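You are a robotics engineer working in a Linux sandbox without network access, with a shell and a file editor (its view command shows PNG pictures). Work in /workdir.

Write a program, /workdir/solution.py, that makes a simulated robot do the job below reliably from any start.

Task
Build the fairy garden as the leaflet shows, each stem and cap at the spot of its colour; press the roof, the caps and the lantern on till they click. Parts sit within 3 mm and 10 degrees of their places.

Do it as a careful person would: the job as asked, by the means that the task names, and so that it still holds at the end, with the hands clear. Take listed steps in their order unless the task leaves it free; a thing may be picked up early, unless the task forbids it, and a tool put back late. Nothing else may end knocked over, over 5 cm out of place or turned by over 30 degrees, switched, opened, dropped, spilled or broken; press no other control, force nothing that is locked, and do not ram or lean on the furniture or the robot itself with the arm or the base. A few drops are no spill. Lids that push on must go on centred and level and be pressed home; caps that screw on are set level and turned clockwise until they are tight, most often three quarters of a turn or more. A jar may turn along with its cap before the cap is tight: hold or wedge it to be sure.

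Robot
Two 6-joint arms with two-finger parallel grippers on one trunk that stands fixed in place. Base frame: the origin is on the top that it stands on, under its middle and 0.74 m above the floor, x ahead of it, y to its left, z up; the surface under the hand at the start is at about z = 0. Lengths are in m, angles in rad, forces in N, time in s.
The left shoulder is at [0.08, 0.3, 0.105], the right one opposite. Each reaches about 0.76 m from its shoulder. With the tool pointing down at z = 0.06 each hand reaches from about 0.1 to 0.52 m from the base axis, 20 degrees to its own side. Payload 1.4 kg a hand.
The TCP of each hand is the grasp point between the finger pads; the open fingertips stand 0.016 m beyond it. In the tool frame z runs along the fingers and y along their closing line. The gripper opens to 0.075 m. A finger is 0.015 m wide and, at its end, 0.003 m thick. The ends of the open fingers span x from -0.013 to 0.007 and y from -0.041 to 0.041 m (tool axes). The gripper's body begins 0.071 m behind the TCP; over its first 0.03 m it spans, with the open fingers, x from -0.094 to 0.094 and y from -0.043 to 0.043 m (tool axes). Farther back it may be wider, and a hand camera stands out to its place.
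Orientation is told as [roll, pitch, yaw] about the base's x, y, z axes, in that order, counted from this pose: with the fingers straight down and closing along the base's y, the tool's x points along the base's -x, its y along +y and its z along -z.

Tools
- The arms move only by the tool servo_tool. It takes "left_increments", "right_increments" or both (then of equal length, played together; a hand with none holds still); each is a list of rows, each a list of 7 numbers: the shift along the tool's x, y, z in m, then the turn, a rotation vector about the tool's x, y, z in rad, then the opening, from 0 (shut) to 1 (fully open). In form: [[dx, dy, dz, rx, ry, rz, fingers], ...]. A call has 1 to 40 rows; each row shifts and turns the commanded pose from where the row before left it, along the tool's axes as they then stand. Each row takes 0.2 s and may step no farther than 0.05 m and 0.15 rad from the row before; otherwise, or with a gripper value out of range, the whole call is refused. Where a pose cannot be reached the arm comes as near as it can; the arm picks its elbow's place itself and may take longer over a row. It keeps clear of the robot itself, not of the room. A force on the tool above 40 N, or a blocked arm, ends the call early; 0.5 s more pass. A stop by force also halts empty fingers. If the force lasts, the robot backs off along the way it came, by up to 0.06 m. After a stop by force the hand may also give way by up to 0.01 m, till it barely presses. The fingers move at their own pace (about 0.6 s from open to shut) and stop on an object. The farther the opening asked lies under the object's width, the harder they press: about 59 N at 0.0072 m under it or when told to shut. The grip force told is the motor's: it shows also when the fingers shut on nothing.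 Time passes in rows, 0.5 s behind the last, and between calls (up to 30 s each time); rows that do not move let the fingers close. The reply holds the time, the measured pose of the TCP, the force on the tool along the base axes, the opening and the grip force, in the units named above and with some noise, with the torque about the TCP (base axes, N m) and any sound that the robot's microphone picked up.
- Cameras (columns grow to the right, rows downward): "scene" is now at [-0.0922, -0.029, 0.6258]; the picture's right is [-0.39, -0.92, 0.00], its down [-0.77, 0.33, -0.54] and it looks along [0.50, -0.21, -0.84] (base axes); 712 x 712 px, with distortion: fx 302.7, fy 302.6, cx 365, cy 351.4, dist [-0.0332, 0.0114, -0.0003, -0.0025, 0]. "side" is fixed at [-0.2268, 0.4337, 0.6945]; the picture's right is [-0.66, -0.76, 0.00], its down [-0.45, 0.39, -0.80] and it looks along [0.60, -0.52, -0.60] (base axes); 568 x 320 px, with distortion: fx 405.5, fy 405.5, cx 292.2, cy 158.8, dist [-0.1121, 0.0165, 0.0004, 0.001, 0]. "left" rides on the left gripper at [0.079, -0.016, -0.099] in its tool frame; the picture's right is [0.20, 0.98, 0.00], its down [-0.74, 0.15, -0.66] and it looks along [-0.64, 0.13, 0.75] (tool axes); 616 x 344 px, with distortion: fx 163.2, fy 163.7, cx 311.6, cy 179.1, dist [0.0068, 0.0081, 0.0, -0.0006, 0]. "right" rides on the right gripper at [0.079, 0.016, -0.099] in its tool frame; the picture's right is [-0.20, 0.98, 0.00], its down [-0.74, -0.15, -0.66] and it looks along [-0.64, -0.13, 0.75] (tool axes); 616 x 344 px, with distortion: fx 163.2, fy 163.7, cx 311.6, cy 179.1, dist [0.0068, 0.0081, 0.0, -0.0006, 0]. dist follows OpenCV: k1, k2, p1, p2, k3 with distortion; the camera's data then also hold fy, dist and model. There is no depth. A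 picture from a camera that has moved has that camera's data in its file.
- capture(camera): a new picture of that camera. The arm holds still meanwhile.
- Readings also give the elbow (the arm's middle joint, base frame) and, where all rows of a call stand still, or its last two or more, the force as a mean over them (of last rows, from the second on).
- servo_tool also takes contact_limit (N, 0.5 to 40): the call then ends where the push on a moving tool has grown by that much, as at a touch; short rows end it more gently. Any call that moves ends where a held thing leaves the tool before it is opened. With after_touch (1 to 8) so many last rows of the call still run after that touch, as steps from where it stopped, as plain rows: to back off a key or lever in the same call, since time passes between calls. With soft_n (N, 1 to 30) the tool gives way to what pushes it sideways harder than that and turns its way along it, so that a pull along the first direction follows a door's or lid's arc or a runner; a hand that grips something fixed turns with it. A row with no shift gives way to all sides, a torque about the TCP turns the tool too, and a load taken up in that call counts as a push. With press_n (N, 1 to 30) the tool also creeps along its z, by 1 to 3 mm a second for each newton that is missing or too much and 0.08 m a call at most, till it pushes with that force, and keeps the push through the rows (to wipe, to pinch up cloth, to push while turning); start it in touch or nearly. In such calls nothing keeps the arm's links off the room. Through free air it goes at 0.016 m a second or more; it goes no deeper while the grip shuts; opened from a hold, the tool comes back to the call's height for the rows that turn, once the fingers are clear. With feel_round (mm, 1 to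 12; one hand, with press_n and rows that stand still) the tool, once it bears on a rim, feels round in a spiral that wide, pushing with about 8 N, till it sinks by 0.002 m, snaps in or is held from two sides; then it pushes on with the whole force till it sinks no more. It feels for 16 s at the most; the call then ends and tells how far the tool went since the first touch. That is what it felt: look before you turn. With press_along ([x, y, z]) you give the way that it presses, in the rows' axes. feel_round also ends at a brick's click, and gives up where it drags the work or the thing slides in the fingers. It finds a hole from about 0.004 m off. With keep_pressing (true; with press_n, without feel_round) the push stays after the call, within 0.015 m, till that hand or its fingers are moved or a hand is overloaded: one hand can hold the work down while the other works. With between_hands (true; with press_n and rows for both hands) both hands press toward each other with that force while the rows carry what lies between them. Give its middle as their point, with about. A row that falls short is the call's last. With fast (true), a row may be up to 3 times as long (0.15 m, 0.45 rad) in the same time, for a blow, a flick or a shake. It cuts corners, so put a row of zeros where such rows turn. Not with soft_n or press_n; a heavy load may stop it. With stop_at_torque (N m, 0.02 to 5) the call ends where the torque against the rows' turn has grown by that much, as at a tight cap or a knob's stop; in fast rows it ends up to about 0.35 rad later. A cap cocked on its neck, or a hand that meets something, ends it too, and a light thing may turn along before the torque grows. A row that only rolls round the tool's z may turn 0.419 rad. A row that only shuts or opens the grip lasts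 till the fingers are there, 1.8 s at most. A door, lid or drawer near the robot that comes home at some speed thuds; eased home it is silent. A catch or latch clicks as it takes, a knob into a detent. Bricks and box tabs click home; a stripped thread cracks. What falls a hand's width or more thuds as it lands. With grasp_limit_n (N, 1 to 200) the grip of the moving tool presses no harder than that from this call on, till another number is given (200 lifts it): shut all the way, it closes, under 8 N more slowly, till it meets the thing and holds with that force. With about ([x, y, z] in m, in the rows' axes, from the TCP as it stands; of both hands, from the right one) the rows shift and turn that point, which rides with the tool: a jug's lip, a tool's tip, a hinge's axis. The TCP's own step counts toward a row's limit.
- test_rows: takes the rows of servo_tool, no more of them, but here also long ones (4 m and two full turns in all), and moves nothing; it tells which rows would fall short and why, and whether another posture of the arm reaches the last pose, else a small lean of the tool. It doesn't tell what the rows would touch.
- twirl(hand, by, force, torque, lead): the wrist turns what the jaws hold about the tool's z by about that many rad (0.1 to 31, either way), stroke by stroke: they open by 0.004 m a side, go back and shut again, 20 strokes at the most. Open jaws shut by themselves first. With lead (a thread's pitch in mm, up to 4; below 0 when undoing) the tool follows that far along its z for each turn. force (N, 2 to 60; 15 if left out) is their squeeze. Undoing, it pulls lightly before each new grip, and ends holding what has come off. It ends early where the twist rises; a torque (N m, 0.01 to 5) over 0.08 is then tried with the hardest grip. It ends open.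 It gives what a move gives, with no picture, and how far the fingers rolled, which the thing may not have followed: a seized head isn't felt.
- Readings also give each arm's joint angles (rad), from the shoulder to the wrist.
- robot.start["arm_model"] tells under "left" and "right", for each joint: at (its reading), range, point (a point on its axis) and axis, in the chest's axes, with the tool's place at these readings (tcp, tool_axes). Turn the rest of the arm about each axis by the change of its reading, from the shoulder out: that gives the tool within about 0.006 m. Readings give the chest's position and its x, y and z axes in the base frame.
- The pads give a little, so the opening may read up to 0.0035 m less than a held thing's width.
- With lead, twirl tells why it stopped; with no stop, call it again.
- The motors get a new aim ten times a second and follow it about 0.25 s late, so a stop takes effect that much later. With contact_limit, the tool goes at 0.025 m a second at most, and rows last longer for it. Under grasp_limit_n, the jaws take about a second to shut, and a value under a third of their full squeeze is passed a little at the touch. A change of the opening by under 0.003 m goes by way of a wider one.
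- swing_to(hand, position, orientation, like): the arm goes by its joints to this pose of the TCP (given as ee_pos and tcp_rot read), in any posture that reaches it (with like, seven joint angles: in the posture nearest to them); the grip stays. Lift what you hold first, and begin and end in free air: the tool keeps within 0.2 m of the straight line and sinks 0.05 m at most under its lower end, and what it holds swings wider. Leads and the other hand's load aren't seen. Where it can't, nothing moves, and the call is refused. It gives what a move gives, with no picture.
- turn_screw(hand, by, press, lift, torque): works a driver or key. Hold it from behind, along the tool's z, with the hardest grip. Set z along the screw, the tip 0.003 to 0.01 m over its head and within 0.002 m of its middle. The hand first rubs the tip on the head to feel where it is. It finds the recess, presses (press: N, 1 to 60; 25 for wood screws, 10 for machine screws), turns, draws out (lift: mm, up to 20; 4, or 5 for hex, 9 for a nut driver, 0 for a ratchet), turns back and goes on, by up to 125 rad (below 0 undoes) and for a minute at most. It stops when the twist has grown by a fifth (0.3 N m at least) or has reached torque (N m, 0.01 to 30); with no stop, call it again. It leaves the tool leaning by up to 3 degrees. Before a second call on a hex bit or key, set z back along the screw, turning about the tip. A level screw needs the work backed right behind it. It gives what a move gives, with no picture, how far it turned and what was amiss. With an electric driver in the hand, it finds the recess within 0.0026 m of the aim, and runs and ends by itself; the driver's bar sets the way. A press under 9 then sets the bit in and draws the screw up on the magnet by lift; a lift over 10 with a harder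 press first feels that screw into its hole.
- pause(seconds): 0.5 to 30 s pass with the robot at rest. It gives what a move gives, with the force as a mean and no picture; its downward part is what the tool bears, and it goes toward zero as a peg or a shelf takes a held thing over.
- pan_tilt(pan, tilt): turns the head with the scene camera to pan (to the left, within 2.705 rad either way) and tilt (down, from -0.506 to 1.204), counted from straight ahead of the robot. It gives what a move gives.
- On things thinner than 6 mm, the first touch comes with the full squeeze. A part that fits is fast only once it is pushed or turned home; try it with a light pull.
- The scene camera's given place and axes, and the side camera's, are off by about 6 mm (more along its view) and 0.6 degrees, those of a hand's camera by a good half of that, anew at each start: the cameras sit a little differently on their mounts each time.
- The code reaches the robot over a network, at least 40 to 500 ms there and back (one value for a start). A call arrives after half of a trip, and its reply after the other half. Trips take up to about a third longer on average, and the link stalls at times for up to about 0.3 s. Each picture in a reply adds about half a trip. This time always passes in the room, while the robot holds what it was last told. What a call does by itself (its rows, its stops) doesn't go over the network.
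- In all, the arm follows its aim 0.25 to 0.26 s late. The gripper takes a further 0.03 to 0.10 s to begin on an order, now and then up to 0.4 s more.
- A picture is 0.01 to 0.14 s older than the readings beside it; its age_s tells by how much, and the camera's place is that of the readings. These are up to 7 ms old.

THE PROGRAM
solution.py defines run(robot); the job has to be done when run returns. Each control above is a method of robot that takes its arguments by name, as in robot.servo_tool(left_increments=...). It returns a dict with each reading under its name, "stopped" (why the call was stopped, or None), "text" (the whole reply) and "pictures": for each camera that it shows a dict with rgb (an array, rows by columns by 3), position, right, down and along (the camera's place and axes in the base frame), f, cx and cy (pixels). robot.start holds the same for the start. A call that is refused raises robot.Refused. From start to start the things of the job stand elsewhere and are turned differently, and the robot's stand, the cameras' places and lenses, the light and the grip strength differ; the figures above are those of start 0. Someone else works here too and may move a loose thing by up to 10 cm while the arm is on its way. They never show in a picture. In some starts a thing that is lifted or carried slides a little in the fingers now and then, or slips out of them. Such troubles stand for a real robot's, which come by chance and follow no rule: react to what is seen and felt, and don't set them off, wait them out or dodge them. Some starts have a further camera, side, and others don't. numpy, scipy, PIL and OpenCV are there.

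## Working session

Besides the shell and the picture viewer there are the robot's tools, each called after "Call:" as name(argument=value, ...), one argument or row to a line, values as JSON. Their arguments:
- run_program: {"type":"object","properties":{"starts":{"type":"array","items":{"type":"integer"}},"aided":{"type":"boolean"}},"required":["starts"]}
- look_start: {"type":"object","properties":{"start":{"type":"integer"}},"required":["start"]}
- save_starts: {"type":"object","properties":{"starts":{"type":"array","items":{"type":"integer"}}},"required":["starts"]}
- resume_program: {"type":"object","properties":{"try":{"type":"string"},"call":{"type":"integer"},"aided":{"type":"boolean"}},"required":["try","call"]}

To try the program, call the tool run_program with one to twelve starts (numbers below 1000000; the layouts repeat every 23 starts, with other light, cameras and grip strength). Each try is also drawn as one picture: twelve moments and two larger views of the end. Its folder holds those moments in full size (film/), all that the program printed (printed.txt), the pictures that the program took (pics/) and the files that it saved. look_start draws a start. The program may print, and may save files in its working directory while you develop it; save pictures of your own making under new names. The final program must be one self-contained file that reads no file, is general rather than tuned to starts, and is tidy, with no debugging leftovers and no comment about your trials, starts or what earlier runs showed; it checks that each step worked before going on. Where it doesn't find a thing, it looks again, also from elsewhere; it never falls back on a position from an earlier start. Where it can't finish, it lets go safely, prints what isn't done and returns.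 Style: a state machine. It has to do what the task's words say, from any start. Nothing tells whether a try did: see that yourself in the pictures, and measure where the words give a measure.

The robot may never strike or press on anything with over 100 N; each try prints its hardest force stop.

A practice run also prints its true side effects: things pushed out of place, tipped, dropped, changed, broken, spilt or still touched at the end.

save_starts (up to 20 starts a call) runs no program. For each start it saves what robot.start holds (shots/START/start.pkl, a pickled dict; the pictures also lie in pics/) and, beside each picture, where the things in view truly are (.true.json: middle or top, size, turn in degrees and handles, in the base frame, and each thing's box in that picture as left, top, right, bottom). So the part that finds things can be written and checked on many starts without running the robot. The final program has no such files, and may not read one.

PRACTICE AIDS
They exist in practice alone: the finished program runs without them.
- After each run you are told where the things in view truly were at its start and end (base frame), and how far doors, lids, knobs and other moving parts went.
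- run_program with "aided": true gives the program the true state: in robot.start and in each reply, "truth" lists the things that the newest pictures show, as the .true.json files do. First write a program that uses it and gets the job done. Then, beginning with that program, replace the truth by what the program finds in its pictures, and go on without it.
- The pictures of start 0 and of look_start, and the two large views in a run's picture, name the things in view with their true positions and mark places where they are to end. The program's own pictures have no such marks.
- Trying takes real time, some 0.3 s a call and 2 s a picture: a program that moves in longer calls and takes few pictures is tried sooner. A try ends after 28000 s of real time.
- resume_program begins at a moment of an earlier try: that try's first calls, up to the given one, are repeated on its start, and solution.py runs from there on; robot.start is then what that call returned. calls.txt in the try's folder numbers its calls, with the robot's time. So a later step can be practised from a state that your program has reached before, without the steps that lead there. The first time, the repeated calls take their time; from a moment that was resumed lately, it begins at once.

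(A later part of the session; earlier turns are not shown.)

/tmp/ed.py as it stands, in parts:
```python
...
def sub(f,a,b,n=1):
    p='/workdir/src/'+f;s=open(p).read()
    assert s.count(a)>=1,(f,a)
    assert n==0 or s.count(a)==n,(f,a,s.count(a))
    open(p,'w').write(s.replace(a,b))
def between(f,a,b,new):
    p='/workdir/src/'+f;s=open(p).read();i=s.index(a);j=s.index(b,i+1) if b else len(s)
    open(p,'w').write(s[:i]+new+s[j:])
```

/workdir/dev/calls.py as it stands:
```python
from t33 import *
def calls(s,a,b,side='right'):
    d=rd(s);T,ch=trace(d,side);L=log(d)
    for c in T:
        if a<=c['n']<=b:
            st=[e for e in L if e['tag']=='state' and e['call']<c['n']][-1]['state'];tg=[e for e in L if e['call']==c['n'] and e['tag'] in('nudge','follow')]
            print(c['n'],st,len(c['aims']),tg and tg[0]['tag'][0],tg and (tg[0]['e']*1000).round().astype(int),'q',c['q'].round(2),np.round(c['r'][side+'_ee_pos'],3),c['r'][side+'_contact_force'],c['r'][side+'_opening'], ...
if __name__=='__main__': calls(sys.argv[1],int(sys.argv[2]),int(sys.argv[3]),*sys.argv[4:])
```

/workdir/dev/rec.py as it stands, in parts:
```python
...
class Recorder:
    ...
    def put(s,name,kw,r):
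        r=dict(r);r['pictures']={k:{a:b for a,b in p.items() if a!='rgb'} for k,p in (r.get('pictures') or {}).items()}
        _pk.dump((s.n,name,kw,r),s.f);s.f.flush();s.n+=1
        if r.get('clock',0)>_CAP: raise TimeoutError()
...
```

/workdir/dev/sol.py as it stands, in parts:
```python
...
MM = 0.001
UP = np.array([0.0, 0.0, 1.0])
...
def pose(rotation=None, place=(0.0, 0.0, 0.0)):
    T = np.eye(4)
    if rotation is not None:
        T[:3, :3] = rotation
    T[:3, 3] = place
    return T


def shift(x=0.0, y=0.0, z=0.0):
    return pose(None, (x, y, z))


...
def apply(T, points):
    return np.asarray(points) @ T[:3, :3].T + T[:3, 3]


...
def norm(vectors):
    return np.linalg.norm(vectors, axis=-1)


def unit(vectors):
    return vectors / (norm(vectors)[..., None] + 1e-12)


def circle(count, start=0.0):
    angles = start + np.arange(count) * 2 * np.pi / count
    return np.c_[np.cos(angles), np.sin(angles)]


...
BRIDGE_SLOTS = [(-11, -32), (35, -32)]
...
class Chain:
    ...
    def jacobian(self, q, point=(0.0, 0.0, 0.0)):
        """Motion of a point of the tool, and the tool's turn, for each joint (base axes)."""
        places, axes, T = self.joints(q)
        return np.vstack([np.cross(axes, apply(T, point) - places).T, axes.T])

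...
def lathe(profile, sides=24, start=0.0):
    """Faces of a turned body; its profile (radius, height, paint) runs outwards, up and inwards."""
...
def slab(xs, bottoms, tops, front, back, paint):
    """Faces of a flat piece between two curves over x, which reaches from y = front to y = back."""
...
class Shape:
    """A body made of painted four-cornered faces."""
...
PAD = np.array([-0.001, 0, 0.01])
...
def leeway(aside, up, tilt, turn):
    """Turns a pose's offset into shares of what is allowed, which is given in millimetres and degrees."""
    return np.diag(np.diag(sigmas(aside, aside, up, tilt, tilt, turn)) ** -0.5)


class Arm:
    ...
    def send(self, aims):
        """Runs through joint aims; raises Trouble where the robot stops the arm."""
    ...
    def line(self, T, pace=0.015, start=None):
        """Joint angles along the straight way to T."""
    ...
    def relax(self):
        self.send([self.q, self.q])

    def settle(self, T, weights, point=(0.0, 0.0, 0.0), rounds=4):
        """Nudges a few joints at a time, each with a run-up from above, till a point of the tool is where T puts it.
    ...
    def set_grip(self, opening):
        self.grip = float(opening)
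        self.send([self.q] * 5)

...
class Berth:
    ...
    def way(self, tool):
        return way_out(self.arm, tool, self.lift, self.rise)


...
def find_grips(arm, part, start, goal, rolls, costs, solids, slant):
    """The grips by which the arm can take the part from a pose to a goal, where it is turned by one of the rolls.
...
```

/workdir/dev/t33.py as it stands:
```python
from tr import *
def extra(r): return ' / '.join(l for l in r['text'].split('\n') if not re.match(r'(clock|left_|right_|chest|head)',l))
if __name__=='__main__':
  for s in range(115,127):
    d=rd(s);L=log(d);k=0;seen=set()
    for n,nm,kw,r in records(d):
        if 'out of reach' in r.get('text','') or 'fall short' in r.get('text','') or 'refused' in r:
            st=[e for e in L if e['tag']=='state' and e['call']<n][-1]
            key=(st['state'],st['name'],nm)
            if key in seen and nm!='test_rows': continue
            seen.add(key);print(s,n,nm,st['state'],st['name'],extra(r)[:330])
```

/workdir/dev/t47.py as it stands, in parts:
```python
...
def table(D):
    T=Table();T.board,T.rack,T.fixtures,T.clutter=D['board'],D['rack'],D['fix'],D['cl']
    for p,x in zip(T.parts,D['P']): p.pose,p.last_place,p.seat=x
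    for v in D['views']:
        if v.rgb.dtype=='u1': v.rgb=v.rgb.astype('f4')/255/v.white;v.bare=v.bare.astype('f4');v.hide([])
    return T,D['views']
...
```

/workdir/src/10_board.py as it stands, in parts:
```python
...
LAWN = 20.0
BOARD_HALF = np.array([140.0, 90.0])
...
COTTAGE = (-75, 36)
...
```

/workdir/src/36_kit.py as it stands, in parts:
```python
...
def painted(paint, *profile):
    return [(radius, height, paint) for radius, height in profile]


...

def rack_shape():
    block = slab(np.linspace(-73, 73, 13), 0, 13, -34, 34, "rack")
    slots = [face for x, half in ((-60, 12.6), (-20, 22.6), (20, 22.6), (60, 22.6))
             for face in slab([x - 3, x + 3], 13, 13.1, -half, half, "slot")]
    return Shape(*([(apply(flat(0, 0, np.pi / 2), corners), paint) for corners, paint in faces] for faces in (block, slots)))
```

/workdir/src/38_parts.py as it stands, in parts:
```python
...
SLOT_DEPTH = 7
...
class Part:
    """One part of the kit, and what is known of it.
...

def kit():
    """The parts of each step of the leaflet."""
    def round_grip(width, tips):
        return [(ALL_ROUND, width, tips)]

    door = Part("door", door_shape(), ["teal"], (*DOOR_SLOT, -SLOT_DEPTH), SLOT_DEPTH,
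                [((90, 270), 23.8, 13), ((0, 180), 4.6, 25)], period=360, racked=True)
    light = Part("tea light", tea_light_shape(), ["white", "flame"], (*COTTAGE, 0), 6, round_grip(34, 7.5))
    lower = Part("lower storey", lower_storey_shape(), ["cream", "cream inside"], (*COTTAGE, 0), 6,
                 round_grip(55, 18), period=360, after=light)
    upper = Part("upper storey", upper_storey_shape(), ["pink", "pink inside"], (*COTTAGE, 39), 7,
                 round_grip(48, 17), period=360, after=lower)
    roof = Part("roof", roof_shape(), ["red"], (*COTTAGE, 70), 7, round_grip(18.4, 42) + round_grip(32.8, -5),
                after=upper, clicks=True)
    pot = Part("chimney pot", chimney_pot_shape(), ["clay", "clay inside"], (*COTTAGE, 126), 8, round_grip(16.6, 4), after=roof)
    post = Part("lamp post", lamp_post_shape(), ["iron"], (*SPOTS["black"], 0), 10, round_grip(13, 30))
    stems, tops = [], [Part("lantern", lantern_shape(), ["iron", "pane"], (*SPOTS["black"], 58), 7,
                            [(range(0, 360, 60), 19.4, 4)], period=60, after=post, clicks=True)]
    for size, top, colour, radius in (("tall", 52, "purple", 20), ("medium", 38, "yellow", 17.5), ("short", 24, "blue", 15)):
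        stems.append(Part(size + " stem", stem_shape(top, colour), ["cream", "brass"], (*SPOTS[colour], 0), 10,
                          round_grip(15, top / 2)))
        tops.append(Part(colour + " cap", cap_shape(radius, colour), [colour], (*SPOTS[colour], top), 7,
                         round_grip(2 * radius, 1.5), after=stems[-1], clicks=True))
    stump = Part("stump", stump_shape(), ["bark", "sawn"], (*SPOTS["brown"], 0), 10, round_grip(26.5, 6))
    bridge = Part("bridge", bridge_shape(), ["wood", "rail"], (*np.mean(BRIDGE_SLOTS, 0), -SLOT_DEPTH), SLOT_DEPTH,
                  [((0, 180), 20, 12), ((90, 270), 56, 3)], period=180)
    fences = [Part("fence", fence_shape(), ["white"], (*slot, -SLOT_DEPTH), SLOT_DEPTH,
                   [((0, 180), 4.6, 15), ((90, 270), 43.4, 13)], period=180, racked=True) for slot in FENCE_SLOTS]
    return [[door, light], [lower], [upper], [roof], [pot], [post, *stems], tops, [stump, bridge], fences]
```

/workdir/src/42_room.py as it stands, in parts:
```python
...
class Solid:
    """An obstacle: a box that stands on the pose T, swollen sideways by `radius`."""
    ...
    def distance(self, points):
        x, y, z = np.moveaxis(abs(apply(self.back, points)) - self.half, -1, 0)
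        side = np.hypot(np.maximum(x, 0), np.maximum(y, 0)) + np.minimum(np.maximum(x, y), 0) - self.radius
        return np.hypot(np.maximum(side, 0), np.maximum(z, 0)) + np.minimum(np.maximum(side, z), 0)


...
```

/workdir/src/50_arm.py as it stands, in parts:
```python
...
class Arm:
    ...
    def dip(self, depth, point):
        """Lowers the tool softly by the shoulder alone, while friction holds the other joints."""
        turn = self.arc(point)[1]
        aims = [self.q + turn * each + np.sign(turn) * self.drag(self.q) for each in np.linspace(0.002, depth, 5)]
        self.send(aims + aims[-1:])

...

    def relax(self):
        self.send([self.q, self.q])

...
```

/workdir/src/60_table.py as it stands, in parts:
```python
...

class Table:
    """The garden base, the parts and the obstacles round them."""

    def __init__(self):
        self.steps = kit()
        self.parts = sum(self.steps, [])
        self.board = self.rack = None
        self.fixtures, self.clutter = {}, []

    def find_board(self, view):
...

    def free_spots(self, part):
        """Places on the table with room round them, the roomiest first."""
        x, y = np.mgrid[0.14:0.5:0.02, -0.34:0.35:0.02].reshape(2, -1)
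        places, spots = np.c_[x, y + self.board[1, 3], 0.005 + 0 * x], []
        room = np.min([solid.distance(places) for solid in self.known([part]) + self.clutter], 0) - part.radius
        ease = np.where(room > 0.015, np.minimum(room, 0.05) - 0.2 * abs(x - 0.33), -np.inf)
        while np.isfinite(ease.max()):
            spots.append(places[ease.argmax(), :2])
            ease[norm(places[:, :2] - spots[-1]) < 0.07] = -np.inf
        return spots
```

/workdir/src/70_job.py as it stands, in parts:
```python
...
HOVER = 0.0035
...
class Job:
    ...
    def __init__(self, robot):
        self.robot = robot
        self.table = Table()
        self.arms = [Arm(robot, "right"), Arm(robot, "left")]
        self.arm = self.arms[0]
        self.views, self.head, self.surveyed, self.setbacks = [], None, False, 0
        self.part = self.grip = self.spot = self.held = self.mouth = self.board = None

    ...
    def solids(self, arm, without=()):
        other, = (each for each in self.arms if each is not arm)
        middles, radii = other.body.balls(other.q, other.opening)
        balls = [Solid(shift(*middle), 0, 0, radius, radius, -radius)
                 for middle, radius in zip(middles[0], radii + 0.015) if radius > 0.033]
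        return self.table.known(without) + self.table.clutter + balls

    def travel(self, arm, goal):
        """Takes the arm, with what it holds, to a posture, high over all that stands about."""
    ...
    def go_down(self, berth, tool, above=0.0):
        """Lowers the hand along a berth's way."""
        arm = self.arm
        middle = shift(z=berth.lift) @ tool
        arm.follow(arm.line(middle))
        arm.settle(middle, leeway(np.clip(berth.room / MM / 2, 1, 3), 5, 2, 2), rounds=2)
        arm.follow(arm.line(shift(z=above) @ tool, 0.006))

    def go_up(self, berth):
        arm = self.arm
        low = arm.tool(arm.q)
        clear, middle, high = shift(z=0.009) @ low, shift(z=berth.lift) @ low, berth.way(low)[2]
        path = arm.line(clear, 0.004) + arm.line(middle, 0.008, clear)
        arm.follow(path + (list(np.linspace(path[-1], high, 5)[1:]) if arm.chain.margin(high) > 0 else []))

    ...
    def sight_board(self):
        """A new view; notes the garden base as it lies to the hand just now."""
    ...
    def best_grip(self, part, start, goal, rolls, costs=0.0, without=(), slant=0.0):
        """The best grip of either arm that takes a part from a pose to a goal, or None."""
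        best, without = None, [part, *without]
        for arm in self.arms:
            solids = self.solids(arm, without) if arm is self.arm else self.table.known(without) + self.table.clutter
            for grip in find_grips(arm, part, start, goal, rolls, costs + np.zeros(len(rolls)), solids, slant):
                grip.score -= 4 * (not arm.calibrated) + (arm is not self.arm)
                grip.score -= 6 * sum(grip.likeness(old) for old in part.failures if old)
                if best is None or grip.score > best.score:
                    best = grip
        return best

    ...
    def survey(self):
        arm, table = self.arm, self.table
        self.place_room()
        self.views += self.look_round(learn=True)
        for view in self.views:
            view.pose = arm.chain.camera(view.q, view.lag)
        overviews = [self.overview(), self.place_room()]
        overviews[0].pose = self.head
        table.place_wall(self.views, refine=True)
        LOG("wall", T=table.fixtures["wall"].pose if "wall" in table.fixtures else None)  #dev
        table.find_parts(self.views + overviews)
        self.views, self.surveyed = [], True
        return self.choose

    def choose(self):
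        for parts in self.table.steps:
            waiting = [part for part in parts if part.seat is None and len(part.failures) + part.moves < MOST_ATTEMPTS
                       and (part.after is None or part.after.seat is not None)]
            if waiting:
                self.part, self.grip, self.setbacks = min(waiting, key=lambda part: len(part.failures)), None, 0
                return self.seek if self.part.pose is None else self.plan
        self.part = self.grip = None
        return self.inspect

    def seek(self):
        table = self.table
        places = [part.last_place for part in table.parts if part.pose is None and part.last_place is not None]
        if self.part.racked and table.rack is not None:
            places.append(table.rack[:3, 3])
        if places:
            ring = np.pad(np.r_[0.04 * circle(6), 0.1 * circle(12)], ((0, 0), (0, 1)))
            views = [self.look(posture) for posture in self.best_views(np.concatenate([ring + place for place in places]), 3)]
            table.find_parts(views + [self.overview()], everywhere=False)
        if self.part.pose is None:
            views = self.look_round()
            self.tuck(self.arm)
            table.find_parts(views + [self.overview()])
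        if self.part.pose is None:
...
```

```bash
cd /workdir; sed -n 1,45p src/42_room.py; sed -n 1,20p src/10_board.py; cd /tmp && cat > e4.py <<'EOF'
from ed import *
sub('36_kit.py','''def rack_shape():''','''def ring_shape():
    return Shape(lathe(painted("stone", (17.6, 0), (21.5, 0), (21.5, 6), (17.6, 6))))


def rack_shape():''')
sub('38_parts.py','''def kit():''','''# The ring on which the cottage stands serves as a handle for the garden base.
RING = Part("ring", ring_shape(), ["stone"], (*COTTAGE, 0), 0, [((60, 90, 120), 43, 1)], period=360)


def kit():''')
sub('60_table.py','''    def free_spots(self, part):''','''    def board_shift(self, foot):
        """The least free shift of the garden base that takes its places far enough from an arm's foot, or None."""
        def gap(board):
            return min(norm((board @ part.goal)[:2, 3] - foot[:2]) for part in self.parts)

        def free(board):
            base = Solid(board, *BOARD_HALF * MM, 0.008, LAWN * MM)
            return all(base.distance(part.pose[:3, 3]) > part.radius for part in self.parts if part.pose is not None)

        shifts = [shift(*length * way) for length in np.arange(0.015, 0.05, 0.005) for way in circle(12)[[0, 1, -1]]]
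        shifts = [each for each in shifts if gap(self.board) < NEAREST and free(each @ self.board)]
        return max(shifts, key=lambda each: min(gap(each @ self.board), NEAREST + 0.015), default=None)

    def free_spots(self, part):''')
sub('60_table.py','''class Table:
''','''# The hand can't work nearer than this to its arm's foot.
NEAREST = 0.118


class Table:
''')
sub('70_job.py','''        self.views, self.surveyed = [], True
        return self.choose
''','''        self.views, self.surveyed = [], True
        return self.draw_board

    def draw_board(self):
        """Slides the garden base away by its ring, if it lies too near the arm."""
        arm, ring, away = self.arm, self.table.board @ RING.goal, self.table.board_shift(self.arm.chain.foot)
        grips = [] if away is None else find_grips(arm, RING, ring, away @ ring, RING.rolls, np.zeros(1), self.solids(arm), 0)
        if not grips or self.draws == 3:
            return self.choose
        grip = max(grips, key=lambda each: each.score)
        arm.grip, self.draws = grip.pick.opening, self.draws + 1
        self.travel(arm, grip.pick.way(ring @ grip.hold)[2])
        self.sight_board()
        tool = self.board @ RING.goal @ grip.hold
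        self.go_down(grip.pick, tool, 0.001)
        arm.settle(tool, leeway(2, 1, 1, 2), PAD)
        arm.set_grip(0)
        if abs(arm.opening - grip.width) < 0.005:
            path = arm.line(away @ arm.tool(arm.q), 0.003)
            arm.send(path + path[-1:] * 2)
            arm.relax()
        arm.set_grip(grip.place.opening)
        self.go_up(grip.place)
        self.sight_board()
        return self.draw_board
''')
sub('70_job.py','''        self.views, self.head, self.surveyed, self.setbacks = [], None, False, 0
''','''        self.views, self.head, self.surveyed, self.setbacks, self.draws = [], None, False, 0, 0
''')
EOF
python3 e4.py; cd /workdir; cat > dev/drag.py <<'EOF'
# dev tail
import os as _os
_CAP=330
if not _os.getcwd().endswith(('194','163')): NEAREST=0.175
EOF
./build.sh rec.py drag.py; python3 -c "import solution as s; print(s.RING.height,s.RING.rests)"
```

```text
# ---------------------------------------------------------------- the room

class Solid:
    """An obstacle: a box that stands on the pose T, swollen sideways by `radius`."""

    def __init__(self, T, half_x, half_y, radius, top, bottom=0.0):
        self.pose = T @ shift(z=(top + bottom) / 2)
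        self.back = inverse(self.pose)
        self.half, self.radius = np.array([half_x, half_y, (top - bottom) / 2]), radius
        self.extent = abs(T[:3, :3]) @ (self.half + [radius, radius, 0])

    def distance(self, points):
        x, y, z = np.moveaxis(abs(apply(self.back, points)) - self.half, -1, 0)
        side = np.hypot(np.maximum(x, 0), np.maximum(y, 0)) + np.minimum(np.maximum(x, y), 0) - self.radius
        return np.hypot(np.maximum(side, 0), np.maximum(z, 0)) + np.minimum(np.maximum(side, z), 0)


def distances(points, solids, reach):
    """How far each point lies from the nearest solid, up to `reach` (one value a column)."""
    result = np.tile(reach, (len(points), 1))
    low, high = points.min(0) - reach[:, None], points.max(0) + reach[:, None]
    for solid in solids:
        near = ((low < solid.pose[:3, 3] + solid.extent) & (high > solid.pose[:3, 3] - solid.extent)).all(1)
        if near.any():
            result[:, near] = np.minimum(result[:, near], solid.distance(points[:, near]))
    return result


ROBOT_BODY = [Solid(shift(), 0, 0, 0.025, 0.7), Solid(shift(), 0, 0, 0.055, 0.05)] + [
    Solid(shift(0.06, y), 0.036, 0.1, 0, 0.02) for y in (-0.3, 0.3)]
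KEPT_CLEAR = [Solid(shift(), 0, 0, 0.038, 0.7), Solid(shift(), 0, 0, 0.06, 0.06)] + [
    Solid(shift(0.06, y), 0.024, 0.098, 0.014, 0.059) for y in (-0.3, 0.3)]
POST = [np.c_[0.03 * circle(16), z + np.arange(16) % 2 * 0.05] for z in np.arange(0, 0.3, 0.04)]

LEAFLET_LEAN = pose(rot([0, -1.1, 0]))
LEAFLET_LAWNS = np.array([(220, 152), (202, 45), (198, -58), (194, -160), (118, -50), (118, -150),
                          (35, 154), (34, 52), (40, -50), (44, -150)])


def scan(images, points, weights, xs, ys, yaws):
    """The pose on the table at which the weighted points gather the most from the views' images, and that sum."""
    places = np.stack(np.meshgrid(xs, ys, 0.0), -1).reshape(-1, 1, 3)
    scores = np.sum([[sample(image, view.project(places + apply(flat(0, 0, yaw), points))) @ weights for yaw in yaws]


# ---------------------------------------------------------------- the garden base

LAWN = 20.0
BOARD_HALF = np.array([140.0, 90.0])
SPOTS = {"black": (-118, -30), "purple": (52, 56), "yellow": (112, 52), "blue": (108, -6), "brown": (114, -60)}
STONES = [(-75, -20), (-64, -34), (-46, -36), (-29, -33), (52, -34), (67, -28), (79, -15)]
COTTAGE = (-75, 36)
DOOR_SLOT = (-75, 1.5)
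FENCE_SLOTS = [(-102, -74), (-46, -74), (62, -74)]
BRIDGE_SLOTS = [(-11, -32), (35, -32)]
GREEN = np.array([-0.5, 1.0, -0.5])


def board_outlines():
    """Anticlockwise outlines on the lawn, each with the colour mix that rises outwards."""
    def box(centre, half):
        return centre + np.array([(-1, -1), (1, -1), (1, 1), (-1, 1)]) * half

0.006 [0.         3.14159265]
```

Call:
run_program(
  starts=[194,163,185,191],
  aided=true,
)

```text
start 194: the program ran to its end; ended at 331 s after 187 calls; force stops 0; side effects: fg roof is still touched; picture: runs/025_start194/film.png
truly, at the start (base frame, m): garden base middle [0.267, -0.284, 0.015], turned -93.0 degrees; electric tea light middle [0.102, -0.129, 0.017], turned -114.0 degrees; lower storey middle [0.278, -0.094, 0.023], turned -90.0 degrees; upper storey middle [0.393, -0.083, 0.019], turned -77.0 degrees; chimney pot middle [0.418, -0.203, 0.01], turned -100.0 degrees; cottage door middle [0.211, 0.0, 0.025], turned -86.0 degrees; picket fence middle [0.251, 0.002, 0.021], turned -86.0 degrees; picket fence middle [0.291, 0.005, 0.021], turned -86.0 degrees; picket fence middle [0.331, 0.008, 0.021], turned -86.0 degrees; tall stem middle [0.414, -0.37, 0.03], turned -124.0 degrees; medium stem middle [0.371, -0.497, 0.023], turned -68.0 degrees; short stem middle [0.369, -0.54, 0.016], turned -80.0 degrees; lamp post middle [0.478, -0.478, 0.033], turned -71.0 degrees; tree stump middle [0.456, -0.627, 0.01], turned -120.0 degrees; little bridge middle [0.11, -0.514, 0.016], turned -62.0 degrees; cottage roof middle [0.418, 0.02, 0.032], turned -89.0 degrees
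truly, at the end (base frame, m): garden base middle [0.267, -0.284, 0.015], turned -93.0 degrees; electric tea light middle [0.306, -0.21, 0.037], turned -147.0 degrees; lower storey middle [0.307, -0.211, 0.043], turned -92.0 degrees; upper storey middle [0.306, -0.211, 0.078], turned -92.0 degrees; chimney pot middle [0.418, -0.203, 0.01], turned -100.0 degrees; cottage door middle [0.271, -0.209, 0.033], turned -93.0 degrees; picket fence middle [0.251, 0.002, 0.021], turned -86.0 degrees; picket fence middle [0.291, 0.005, 0.021], turned -86.0 degrees; picket fence middle [0.331, 0.008, 0.021], turned -86.0 degrees; tall stem middle [0.414, -0.37, 0.03], turned -124.0 degrees; medium stem middle [0.371, -0.497, 0.023], turned -68.0 degrees; short stem middle [0.369, -0.54, 0.016], turned -80.0 degrees; lamp post middle [0.478, -0.478, 0.033], turned -71.0 degrees; tree stump middle [0.456, -0.627, 0.01], turned -120.0 degrees; cottage roof middle [0.307, -0.21, 0.125], turned -107.0 degrees; toadstool cap middle [0.302, -0.469, 0.012], turned -74.0 degrees
cap
cpu 18 calls 188

start 163: the program ran to its end; ended at 330 s after 211 calls; force stops 0; side effects: fg pot is still touched; picture: runs/025_start163/film.png
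truly, at the start (base frame, m): garden base middle [0.293, -0.344, 0.015], turned -86.0 degrees; electric tea light middle [0.208, -0.131, 0.017], turned -113.0 degrees; lower storey middle [0.287, -0.139, 0.023], turned -84.0 degrees; upper storey middle [0.391, -0.146, 0.019], turned -98.0 degrees; chimney pot middle [0.392, -0.056, 0.01], turned -92.0 degrees; cottage door middle [0.227, -0.044, 0.025], turned -94.0 degrees; picket fence middle [0.267, -0.046, 0.021], turned -94.0 degrees; picket fence middle [0.307, -0.049, 0.021], turned -94.0 degrees; picket fence middle [0.347, -0.051, 0.021], turned -94.0 degrees; tall stem middle [0.44, -0.43, 0.03], turned -64.0 degrees; medium stem middle [0.44, -0.495, 0.023], turned -98.0 degrees; short stem middle [0.393, -0.588, 0.016], turned -87.0 degrees; lamp post middle [0.501, -0.558, 0.033], turned -114.0 degrees; tree stump middle [0.477, -0.692, 0.01], turned -127.0 degrees; little bridge middle [0.129, -0.518, 0.016], turned -68.0 degrees; cottage roof middle [0.471, -0.027, 0.032], turned -89.0 degrees
truly, at the end (base frame, m): garden base middle [0.293, -0.344, 0.015], turned -86.0 degrees; electric tea light middle [0.323, -0.267, 0.037], turned -153.0 degrees; lower storey middle [0.324, -0.267, 0.043], turned -85.0 degrees; upper storey middle [0.324, -0.267, 0.078], turned -86.0 degrees; chimney pot middle [0.324, -0.266, 0.157], turned -115.0 degrees; cottage door middle [0.289, -0.269, 0.033], turned -88.0 degrees; picket fence middle [0.267, -0.046, 0.021], turned -93.0 degrees; picket fence middle [0.307, -0.049, 0.021], turned -94.0 degrees; picket fence middle [0.347, -0.051, 0.021], turned -93.0 degrees; tall stem middle [0.44, -0.43, 0.03], turned -64.0 degrees; medium stem middle [0.44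, -0.495, 0.023], turned -98.0 degrees; short stem middle [0.393, -0.588, 0.016], turned -87.0 degrees; lamp post middle [0.501, -0.558, 0.033], turned -114.0 degrees; tree stump middle [0.477, -0.692, 0.01], turned -127.0 degrees; cottage roof middle [0.324, -0.267, 0.122], turned -115.0 degrees; toadstool cap middle [0.29, -0.54, 0.012], turned -71.0 degrees
cap
cpu 19 calls 212

start 185: the program ran to its end; ended at 332 s after 190 calls; force stops 0; side effects: fg upper is still touched; picture: runs/025_start185/film.png
truly, at the start (base frame, m): garden base middle [0.259, -0.284, 0.015], turned -91.0 degrees; electric tea light middle [0.182, -0.09, 0.017], turned -99.0 degrees; lower storey middle [0.28, -0.095, 0.023], turned -92.0 degrees; upper storey middle [0.361, -0.091, 0.019], turned -115.0 degrees; chimney pot middle [0.45, -0.098, 0.01], turned -93.0 degrees; cottage door middle [0.232, -0.001, 0.025], turned -81.0 degrees; picket fence middle [0.272, 0.005, 0.021], turned -81.0 degrees; picket fence middle [0.311, 0.011, 0.021], turned -81.0 degrees; picket fence middle [0.351, 0.017, 0.021], turned -81.0 degrees; tall stem middle [0.37, -0.489, 0.03], turned -127.0 degrees; medium stem middle [0.403, -0.535, 0.023], turned -95.0 degrees; short stem middle [0.362, -0.637, 0.016], turned -128.0 degrees; lamp post middle [0.423, -0.384, 0.033], turned -59.0 degrees; tree stump middle [0.497, -0.555, 0.01], turned -98.0 degrees; little bridge middle [0.109, -0.478, 0.016], turned -95.0 degrees; cottage roof middle [0.431, 0.023, 0.032], turned -96.0 degrees
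truly, at the end (base frame, m): garden base middle [0.259, -0.284, 0.015], turned -91.0 degrees; electric tea light middle [0.297, -0.21, 0.037], turned -130.0 degrees; lower storey middle [0.298, -0.21, 0.043], turned -90.0 degrees; upper storey middle [0.297, -0.208, 0.087], turned -90.0 degrees; chimney pot middle [0.45, -0.098, 0.01], turned -93.0 degrees; cottage door middle [0.262, -0.208, 0.033], turned -91.0 degrees; picket fence middle [0.273, 0.005, 0.021], turned -81.0 degrees; picket fence middle [0.312, 0.011, 0.021], turned -81.0 degrees; picket fence middle [0.352, 0.018, 0.021], turned -80.0 degrees; tall stem middle [0.37, -0.489, 0.03], turned -127.0 degrees; medium stem middle [0.403, -0.535, 0.023], turned -95.0 degrees; short stem middle [0.362, -0.637, 0.016], turned -128.0 degrees; lamp post middle [0.423, -0.384, 0.033], turned -59.0 degrees; tree stump middle [0.497, -0.555, 0.01], turned -98.0 degrees; little bridge middle [0.109, -0.478, 0.016], turned -95.0 degrees; cottage roof middle [0.431, 0.023, 0.032], turned -96.0 degrees
garden: stopped in row 10 (right hand): the held thing left the tool; the commanded pose is now the measured one
upper storey: not gripped
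cap
cpu 21 calls 191

start 191: the program ran to its end; ended at 331 s after 166 calls; force stops 0; side effects: none; picture: runs/025_start191/film.png
truly, at the start (base frame, m): garden base middle [0.259, -0.336, 0.015], turned -93.0 degrees; electric tea light middle [0.152, -0.149, 0.017], turned -61.0 degrees; lower storey middle [0.288, -0.14, 0.023], turned -123.0 degrees; upper storey middle [0.452, -0.251, 0.019], turned -112.0 degrees; chimney pot middle [0.356, -0.15, 0.01], turned -93.0 degrees; cottage door middle [0.087, -0.059, 0.025], turned -71.0 degrees; picket fence middle [0.125, -0.046, 0.021], turned -71.0 degrees; picket fence middle [0.163, -0.033, 0.021], turned -71.0 degrees; picket fence middle [0.201, -0.02, 0.021], turned -71.0 degrees; tall stem middle [0.476, -0.473, 0.03], turned -80.0 degrees; medium stem middle [0.436, -0.487, 0.023], turned -96.0 degrees; short stem middle [0.465, -0.65, 0.016], turned -97.0 degrees; lamp post middle [0.481, -0.531, 0.033], turned -58.0 degrees; tree stump middle [0.445, -0.699, 0.01], turned -85.0 degrees; little bridge middle [0.33, -0.545, 0.016], turned -103.0 degrees; cottage roof middle [0.484, -0.025, 0.032], turned -86.0 degrees
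truly, at the end (base frame, m): garden base middle [0.259, -0.337, 0.015], turned -93.0 degrees; electric tea light middle [0.298, -0.263, 0.037], turned -93.0 degrees; lower storey middle [0.299, -0.263, 0.043], turned -94.0 degrees; upper storey middle [0.452, -0.251, 0.019], turned -112.0 degrees; chimney pot middle [0.356, -0.15, 0.01], turned -93.0 degrees; cottage door middle [0.264, -0.262, 0.033], turned -91.0 degrees; picket fence middle [0.125, -0.045, 0.021], turned -71.0 degrees; picket fence middle [0.163, -0.032, 0.021], turned -71.0 degrees; picket fence middle [0.201, -0.02, 0.021], turned -71.0 degrees; tall stem middle [0.476, -0.473, 0.03], turned -80.0 degrees; medium stem middle [0.436, -0.487, 0.023], turned -96.0 degrees; short stem middle [0.465, -0.65, 0.016], turned -97.0 degrees; lamp post middle [0.481, -0.531, 0.033], turned -58.0 degrees; tree stump middle [0.445, -0.699, 0.01], turned -85.0 degrees; little bridge middle [0.33, -0.545, 0.016], turned -103.0 degrees; cottage roof middle [0.484, -0.025, 0.032], turned -86.0 degrees
cap
cpu 20 calls 167
```

```bash
cd /workdir/dev && export OMP_NUM_THREADS=1 OPENBLAS_NUM_THREADS=1 && python3 calls.py 185 40 56; python3 calls.py 191 40 80 | grep draw
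```

```text
41 survey 17 f [ -4 -10   8  -6   0  -6] q [-1.1  -0.51  1.96  1.34  1.57 -0.  ] [ 0.135 -0.45   0.184] [-2.1, -0.3, -0.4] 0.0749 
44 draw_board 16 f [ 5  7  8 -4  0  6] q [ 0.38 -0.05  1.98  1.06  1.55 -0.07] [ 0.292 -0.207  0.096] [-3.5, -1.9, -2.8] 0.0581 
46 draw_board 6 f [ 5  2 -8  8  1  5] q [ 0.37 -0.04  2.08  0.94  1.55 -0.08] [ 0.294 -0.208  0.067] [-1.1, 0.5, -0.3] 0.0581 
47 draw_board 8 f [ 3  7 -5  3  2  1] q [ 0.37 -0.    2.15  0.84  1.55 -0.08] [ 0.294 -0.209  0.042] [0.3, 1.2, 0.0] 0.0581 
48 draw_board 6 n [ 0 -3  0  0  4  2] q [ 0.37 -0.    2.15  0.84  1.55 -0.08] [ 0.294 -0.21   0.042] [-1.9, -0.7, -1.3] 0.0581 
49 draw_board 5 [] [] q [ 0.36 -0.    2.15  0.84  1.54 -0.08] [ 0.294 -0.21   0.042] [-1.8, -0.7, -0.2] 0.0422 
50 draw_board 19 [] [] q [ 0.34  0.07  2.07  0.86  1.54 -0.1 ] [ 0.312 -0.209  0.043] [4.9, 1.2, 1.1] 0.0 / stopped in row 10 (right hand): the held thing left the to
51 recover 5 [] [] q [ 0.34  0.07  2.07  0.86  1.53 -0.1 ] [ 0.311 -0.208  0.044] [2.9, 0.9, -1.3] 0.0119 
53 recover 10 f [ 0  4 -1  0  0  1] q [ 0.34  0.03  1.89  1.08  1.53 -0.1 ] [ 0.312 -0.208  0.098] [4.4, 2.3, 0.3] 0.0119 
54 approach 10 f [ 9 -6  4 -4  2  0] q [0.99 0.33 1.47 1.28 1.6  0.87] [0.226 0.005 0.114] [-1.7, -1.6, -0.8] 0.0459 
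56 grasp 6 f [1 1 0 4 0 1] q [0.98 0.35 1.62 1.12 1.6  0.87] [0.228 0.002 0.071] [-0.4, -0.6, -1.2] 0.0459 
44 draw_board 17 f [-2  1  1 -1 -2 -8] q [ 0.19 -0.13  2.04  1.05  1.56 -0.31] [ 0.298 -0.265  0.098] [0.3, -0.2, -0.5] 0.058 
46 draw_board 6 f [-1 -2  0  3  0 -1] q [ 0.2  -0.11  2.15  0.92  1.56 -0.3 ] [ 0.298 -0.264  0.066] [-0.2, 0.1, -0.1] 0.058 
47 draw_board 8 f [ 0 -2  0  1  0 -1] q [ 0.2  -0.08  2.22  0.82  1.56 -0.3 ] [ 0.298 -0.264  0.042] [-1.2, -1.1, -0.6] 0.058 
48 draw_board 6 n [-1 -7 -1 11  0  0] q [ 0.2  -0.08  2.22  0.83  1.56 -0.3 ] [ 0.296 -0.265  0.042] [-2.0, -1.1, -0.9] 0.058 
49 draw_board 6 n [-1  2  0  4  0  0] q [ 0.19 -0.07  2.22  0.82  1.56 -0.3 ] [ 0.297 -0.264  0.04 ] [-1.2, 0.5, -1.5] 0.058 
50 draw_board 5 [] [] q [ 0.19 -0.07  2.22  0.82  1.56 -0.3 ] [ 0.296 -0.264  0.04 ] [-0.2, -0.2, 0.6] 0.0426 
51 draw_board 11 [] [] q [ 0.21  0.    2.16  0.88  1.57 -0.3 ] [ 0.298 -0.262  0.039] [-7.7, -6.1, 0.7] 0.0426 
52 draw_board 2 [] [] q [ 0.21  0.    2.16  0.88  1.57 -0.3 ] [ 0.297 -0.263  0.039] [1.5, 0.5, 0.1] 0.0426 
53 draw_board 5 [] [] q [ 0.2   0.    2.16  0.88  1.57 -0.3 ] [ 0.297 -0.264  0.039] [2.0, -0.1, 0.1] 0.0576 
55 draw_board 13 f [-2 -1 -1  0  0  1] q [ 0.2  -0.05  1.97  1.12  1.57 -0.3 ] [ 0.298 -0.264  0.098] [-1.8, -0.3, -0.9] 0.0576 
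57 draw_board 4 f [ 3  1  0  1  0 -2] q [ 0.2  -0.13  2.04  1.05  1.56 -0.3 ] [ 0.297 -0.263  0.098] [1.7, -0.1, 0.2] 0.0576 
59 draw_board 6 f [ 6 -5  1  3  1  2] q [ 0.2  -0.11  2.15  0.92  1.56 -0.3 ] [ 0.297 -0.263  0.066] [-1.6, -0.7, -0.6] 0.0576 
60 draw_board 8 f [ 2 -2 -1 -1 -1  1] q [ 0.2  -0.08  2.22  0.82  1.56 -0.3 ] [ 0.298 -0.263  0.042] [-1.1, 0.2, -0.1] 0.0576 
61 draw_board 6 n [-5 -2  0  0 -1 -1] q [ 0.19 -0.07  2.22  0.82  1.56 -0.3 ] [ 0.298 -0.265  0.041] [-2.1, -0.2, -0.4] 0.0576 
62 draw_board 5 [] [] q [ 0.19 -0.07  2.22  0.82  1.55 -0.32] [ 0.297 -0.265  0.041] [-0.8, -0.1, 0.2] 0.0424 
63 draw_board 11 [] [] q [ 0.21 -0.01  2.16  0.87  1.57 -0.32] [ 0.298 -0.263  0.04 ] [-8.7, -4.9, -0.1] 0.0423 
64 draw_board 2 [] [] q [ 0.21 -0.01  2.16  0.88  1.57 -0.34] [ 0.297 -0.264  0.041] [2.2, 0.7, 0.1] 0.0421 
65 draw_board 5 [] [] q [ 0.21 -0.01  2.16  0.88  1.57 -0.34] [ 0.297 -0.264  0.041] [2.8, 0.4, 0.1] 0.0582 
67 draw_board 12 f [ 1 -2  2  0  0 -1] q [ 0.21 -0.06  1.98  1.12  1.57 -0.34] [ 0.297 -0.264  0.099] [0.5, 0.1, -1.0] 0.0582 
69 draw_board 4 f [ 1 -1 -1  0 -1  0] q [ 0.2  -0.13  2.03  1.05  1.56 -0.3 ] [ 0.298 -0.264  0.099] [0.3, -0.4, -0.2] 0.0582 
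71 draw_board 6 f [ 0 -8  6 -1  0  1] q [ 0.2  -0.11  2.15  0.92  1.56 -0.3 ] [ 0.297 -0.264  0.066] [-1.8, -0.5, -2.1] 0.0582 
72 draw_board 8 f [ 0  0 -1 -2 -1  1] q [ 0.2  -0.08  2.22  0.81  1.56 -0.3 ] [ 0.299 -0.263  0.042] [-3.1, -1.2, -0.6] 0.0582 
73 draw_board 6 n [-1 -1  0  0  0  0] q [ 0.2  -0.07  2.22  0.81  1.56 -0.3 ] [ 0.298 -0.263  0.04 ] [-2.1, -0.4, -1.6] 0.0582 
74 draw_board 5 [] [] q [ 0.19 -0.07  2.22  0.81  1.56 -0.3 ] [ 0.298 -0.264  0.04 ] [1.0, 2.1, 0.4] 0.0426 
75 draw_board 11 [] [] q [ 0.21  0.    2.16  0.87  1.57 -0.3 ] [ 0.3   -0.262  0.04 ] [-7.6, -6.0, 0.1] 0.0426 
76 draw_board 2 [] [] q [ 0.2   0.    2.16  0.87  1.57 -0.3 ] [ 0.299 -0.263  0.04 ] [1.3, 0.3, 0.3] 0.0426 
77 draw_board 5 [] [] q [ 0.2  -0.    2.16  0.87  1.57 -0.3 ] [ 0.299 -0.263  0.04 ] [2.3, 0.3, -0.3] 0.0576 
79 draw_board 13 f [ 1 -1 -1  1  0  1] q [ 0.2  -0.05  1.97  1.11  1.57 -0.3 ] [ 0.299 -0.263  0.099] [-1.3, 0.1, -1.8] 0.0576 
```

```bash
cd /tmp && cat > e5.py <<'EOF'
from ed import *
between('36_kit.py','def ring_shape():','def rack_shape():','')
between('38_parts.py','# The ring on which','def kit():','''# The bar between the bridge's slots serves as a handle for the garden base.
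HANDLE = Part("handle", Shape(slab([-17.4, 17.4], 0, 1, -10, 10, "stone")), [], (*np.mean(BRIDGE_SLOTS, 0), 0), SLOT_DEPTH - 1,
              [((90, 270), 34.8, 1)], period=360)


''')
between('70_job.py','    def draw_board(self):','    def choose(self):','''    def draw_board(self):
        """Slides the garden base away if it lies too near the arm."""
        arm, start, away = self.arm, self.table.board @ HANDLE.goal, self.table.board_shift(self.arm.chain.foot)
        grips = [] if away is None else find_grips(arm, HANDLE, start, shift(*away) @ start, HANDLE.rolls, np.zeros(1), self.solids(arm))
        if not grips or self.draws == 2:
            return self.choose
        grip = max(grips, key=lambda each: each.score)
        arm.grip, self.draws = grip.width + 0.009, self.draws + 1
        self.travel(arm, grip.pick.way(start @ grip.hold)[2])
        self.sight_board()
        tool = self.board @ HANDLE.goal @ grip.hold
        self.go_down(grip.pick, tool, HOVER)
        arm.settle(shift(z=HOVER) @ tool, leeway(1.5, 2, 1, 2), PAD)
        arm.dip(HOVER + HANDLE.lead + 0.002, PAD)
        arm.set_grip(0)
        if abs(arm.opening - grip.width) < 0.005:
            arm.haul(away)
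        arm.set_grip(grip.width + 0.009)
        self.go_up(grip.place)
        self.sight_board()
        return self.draw_board

''')
sub('55_grip.py','solids, slant):\n    """The grips','solids, slant=0.0):\n    """The grips')
sub('60_table.py','''        shifts = [shift(*length * way) for length in np.arange(0.015, 0.05, 0.005) for way in circle(12)[[0, 1, -1]]]
        shifts = [each for each in shifts if gap(self.board) < NEAREST and free(each @ self.board)]
        return max(shifts, key=lambda each: min(gap(each @ self.board), NEAREST + 0.015), default=None)
''','''        shifts = [np.r_[length * way, 0] for length in np.arange(0.015, 0.05, 0.005) for way in circle(12)[[0, 1, -1]]]
        shifts = [each for each in shifts if gap(self.board) < NEAREST and free(shift(*each) @ self.board)]
        return max(shifts, key=lambda each: min(gap(shift(*each) @ self.board), NEAREST + 0.015), default=None)
''')
sub('50_arm.py','''    def relax(self):''','''    def haul(self, away):
        """Slides what the fingers grip over the table, pushing a little harder whenever it stays put."""
        start, way, gone, force = self.tool(self.q), unit(away), 0.0, 4
        while gone < norm(away) - 0.003 and force < 24:
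            q = self.line(shift(*way * min(gone + 0.01, norm(away))) @ start)[-1]
            self.send([q + force * (way - 0.2 * UP) @ self.chain.jacobian(q, PAD)[:3] / self.chain.STIFFNESS] * 3)
            gone, before = (apply(self.tool(self.q), PAD) - apply(start, PAD)) @ way, gone
            force += 2 * (gone < before + 0.003)
        self.relax()

    def relax(self):''')
EOF
python3 e5.py; cd /workdir; cat > dev/drag.py <<'EOF'
# dev tail
_CAP=200
NEAREST=0.16
EOF
./build.sh rec.py drag.py; python3 -c "import solution as s; print(s.HANDLE.height,s.HANDLE.rests)"
```

```text
0.001 [0.         3.14159265]
```

Call:
run_program(
  starts=[194,185],
  aided=true,
)

```text
start 194: the program ran to its end; ended at 202 s after 110 calls; force stops 0; side effects: fg light is still touched; picture: runs/026_start194/film.png
truly, at the start (base frame, m): garden base middle [0.267, -0.284, 0.015], turned -93.0 degrees; electric tea light middle [0.102, -0.129, 0.017], turned -114.0 degrees; lower storey middle [0.278, -0.094, 0.023], turned -90.0 degrees; upper storey middle [0.393, -0.083, 0.019], turned -77.0 degrees; chimney pot middle [0.418, -0.203, 0.01], turned -100.0 degrees; cottage door middle [0.211, 0.0, 0.025], turned -86.0 degrees; picket fence middle [0.251, 0.002, 0.021], turned -86.0 degrees; picket fence middle [0.291, 0.005, 0.021], turned -86.0 degrees; picket fence middle [0.331, 0.008, 0.021], turned -86.0 degrees; tall stem middle [0.414, -0.37, 0.03], turned -124.0 degrees; medium stem middle [0.371, -0.497, 0.023], turned -68.0 degrees; short stem middle [0.369, -0.54, 0.016], turned -80.0 degrees; lamp post middle [0.478, -0.478, 0.033], turned -71.0 degrees; tree stump middle [0.456, -0.627, 0.01], turned -120.0 degrees;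 little bridge middle [0.11, -0.514, 0.016], turned -62.0 degrees; cottage roof middle [0.418, 0.02, 0.032], turned -89.0 degrees
truly, at the end (base frame, m): garden base middle [0.267, -0.284, 0.015], turned -93.0 degrees; electric tea light middle [0.104, -0.128, 0.096], turned -115.0 degrees; lower storey middle [0.278, -0.094, 0.023], turned -90.0 degrees; upper storey middle [0.393, -0.083, 0.019], turned -77.0 degrees; chimney pot middle [0.418, -0.203, 0.01], turned -100.0 degrees; cottage door middle [0.272, -0.209, 0.033], turned -92.0 degrees; picket fence middle [0.251, 0.003, 0.021], turned -86.0 degrees; picket fence middle [0.291, 0.005, 0.021], turned -86.0 degrees; picket fence middle [0.331, 0.008, 0.021], turned -86.0 degrees; tall stem middle [0.414, -0.37, 0.03], turned -124.0 degrees; medium stem middle [0.371, -0.497, 0.023], turned -68.0 degrees; short stem middle [0.369, -0.54, 0.016], turned -80.0 degrees; lamp post middle [0.478, -0.478, 0.033], turned -71.0 degrees; tree stump middle [0.456, -0.627, 0.01], turned -120.0 degrees; cottage roof middle [0.418, 0.02, 0.032], turned -89.0 degrees; toadstool cap middle [0.302, -0.469, 0.012], turned -74.0 degrees
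cap
cpu 13 calls 111

start 185: the program ran to its end; ended at 201 s after 117 calls; force stops 0; side effects: fg light is still touched; picture: runs/026_start185/film.png
truly, at the start (base frame, m): garden base middle [0.259, -0.284, 0.015], turned -91.0 degrees; electric tea light middle [0.182, -0.09, 0.017], turned -99.0 degrees; lower storey middle [0.28, -0.095, 0.023], turned -92.0 degrees; upper storey middle [0.361, -0.091, 0.019], turned -115.0 degrees; chimney pot middle [0.45, -0.098, 0.01], turned -93.0 degrees; cottage door middle [0.232, -0.001, 0.025], turned -81.0 degrees; picket fence middle [0.272, 0.005, 0.021], turned -81.0 degrees; picket fence middle [0.311, 0.011, 0.021], turned -81.0 degrees; picket fence middle [0.351, 0.017, 0.021], turned -81.0 degrees; tall stem middle [0.37, -0.489, 0.03], turned -127.0 degrees; medium stem middle [0.403, -0.535, 0.023], turned -95.0 degrees; short stem middle [0.362, -0.637, 0.016], turned -128.0 degrees; lamp post middle [0.423, -0.384, 0.033], turned -59.0 degrees; tree stump middle [0.497, -0.555, 0.01], turned -98.0 degrees; little bridge middle [0.109, -0.478, 0.016], turned -95.0 degrees; cottage roof middle [0.431, 0.023, 0.032], turned -96.0 degrees
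truly, at the end (base frame, m): garden base middle [0.309, -0.283, 0.015], turned -91.0 degrees; electric tea light middle [0.346, -0.209, 0.046], turned -144.0 degrees; lower storey middle [0.28, -0.095, 0.023], turned -92.0 degrees; upper storey middle [0.361, -0.091, 0.019], turned -115.0 degrees; chimney pot middle [0.45, -0.098, 0.01], turned -93.0 degrees; cottage door middle [0.311, -0.208, 0.033], turned -91.0 degrees; picket fence middle [0.272, 0.005, 0.021], turned -81.0 degrees; picket fence middle [0.311, 0.011, 0.021], turned -81.0 degrees; picket fence middle [0.351, 0.017, 0.021], turned -81.0 degrees; tall stem middle [0.37, -0.489, 0.03], turned -127.0 degrees; medium stem middle [0.403, -0.535, 0.023], turned -95.0 degrees; short stem middle [0.362, -0.637, 0.016], turned -128.0 degrees; lamp post middle [0.423, -0.384, 0.033], turned -59.0 degrees; tree stump middle [0.497, -0.555, 0.01], turned -98.0 degrees; little bridge middle [0.109, -0.478, 0.016], turned -95.0 degrees; cottage roof middle [0.431, 0.023, 0.032], turned -96.0 degrees
cap
cpu 13 calls 118
```

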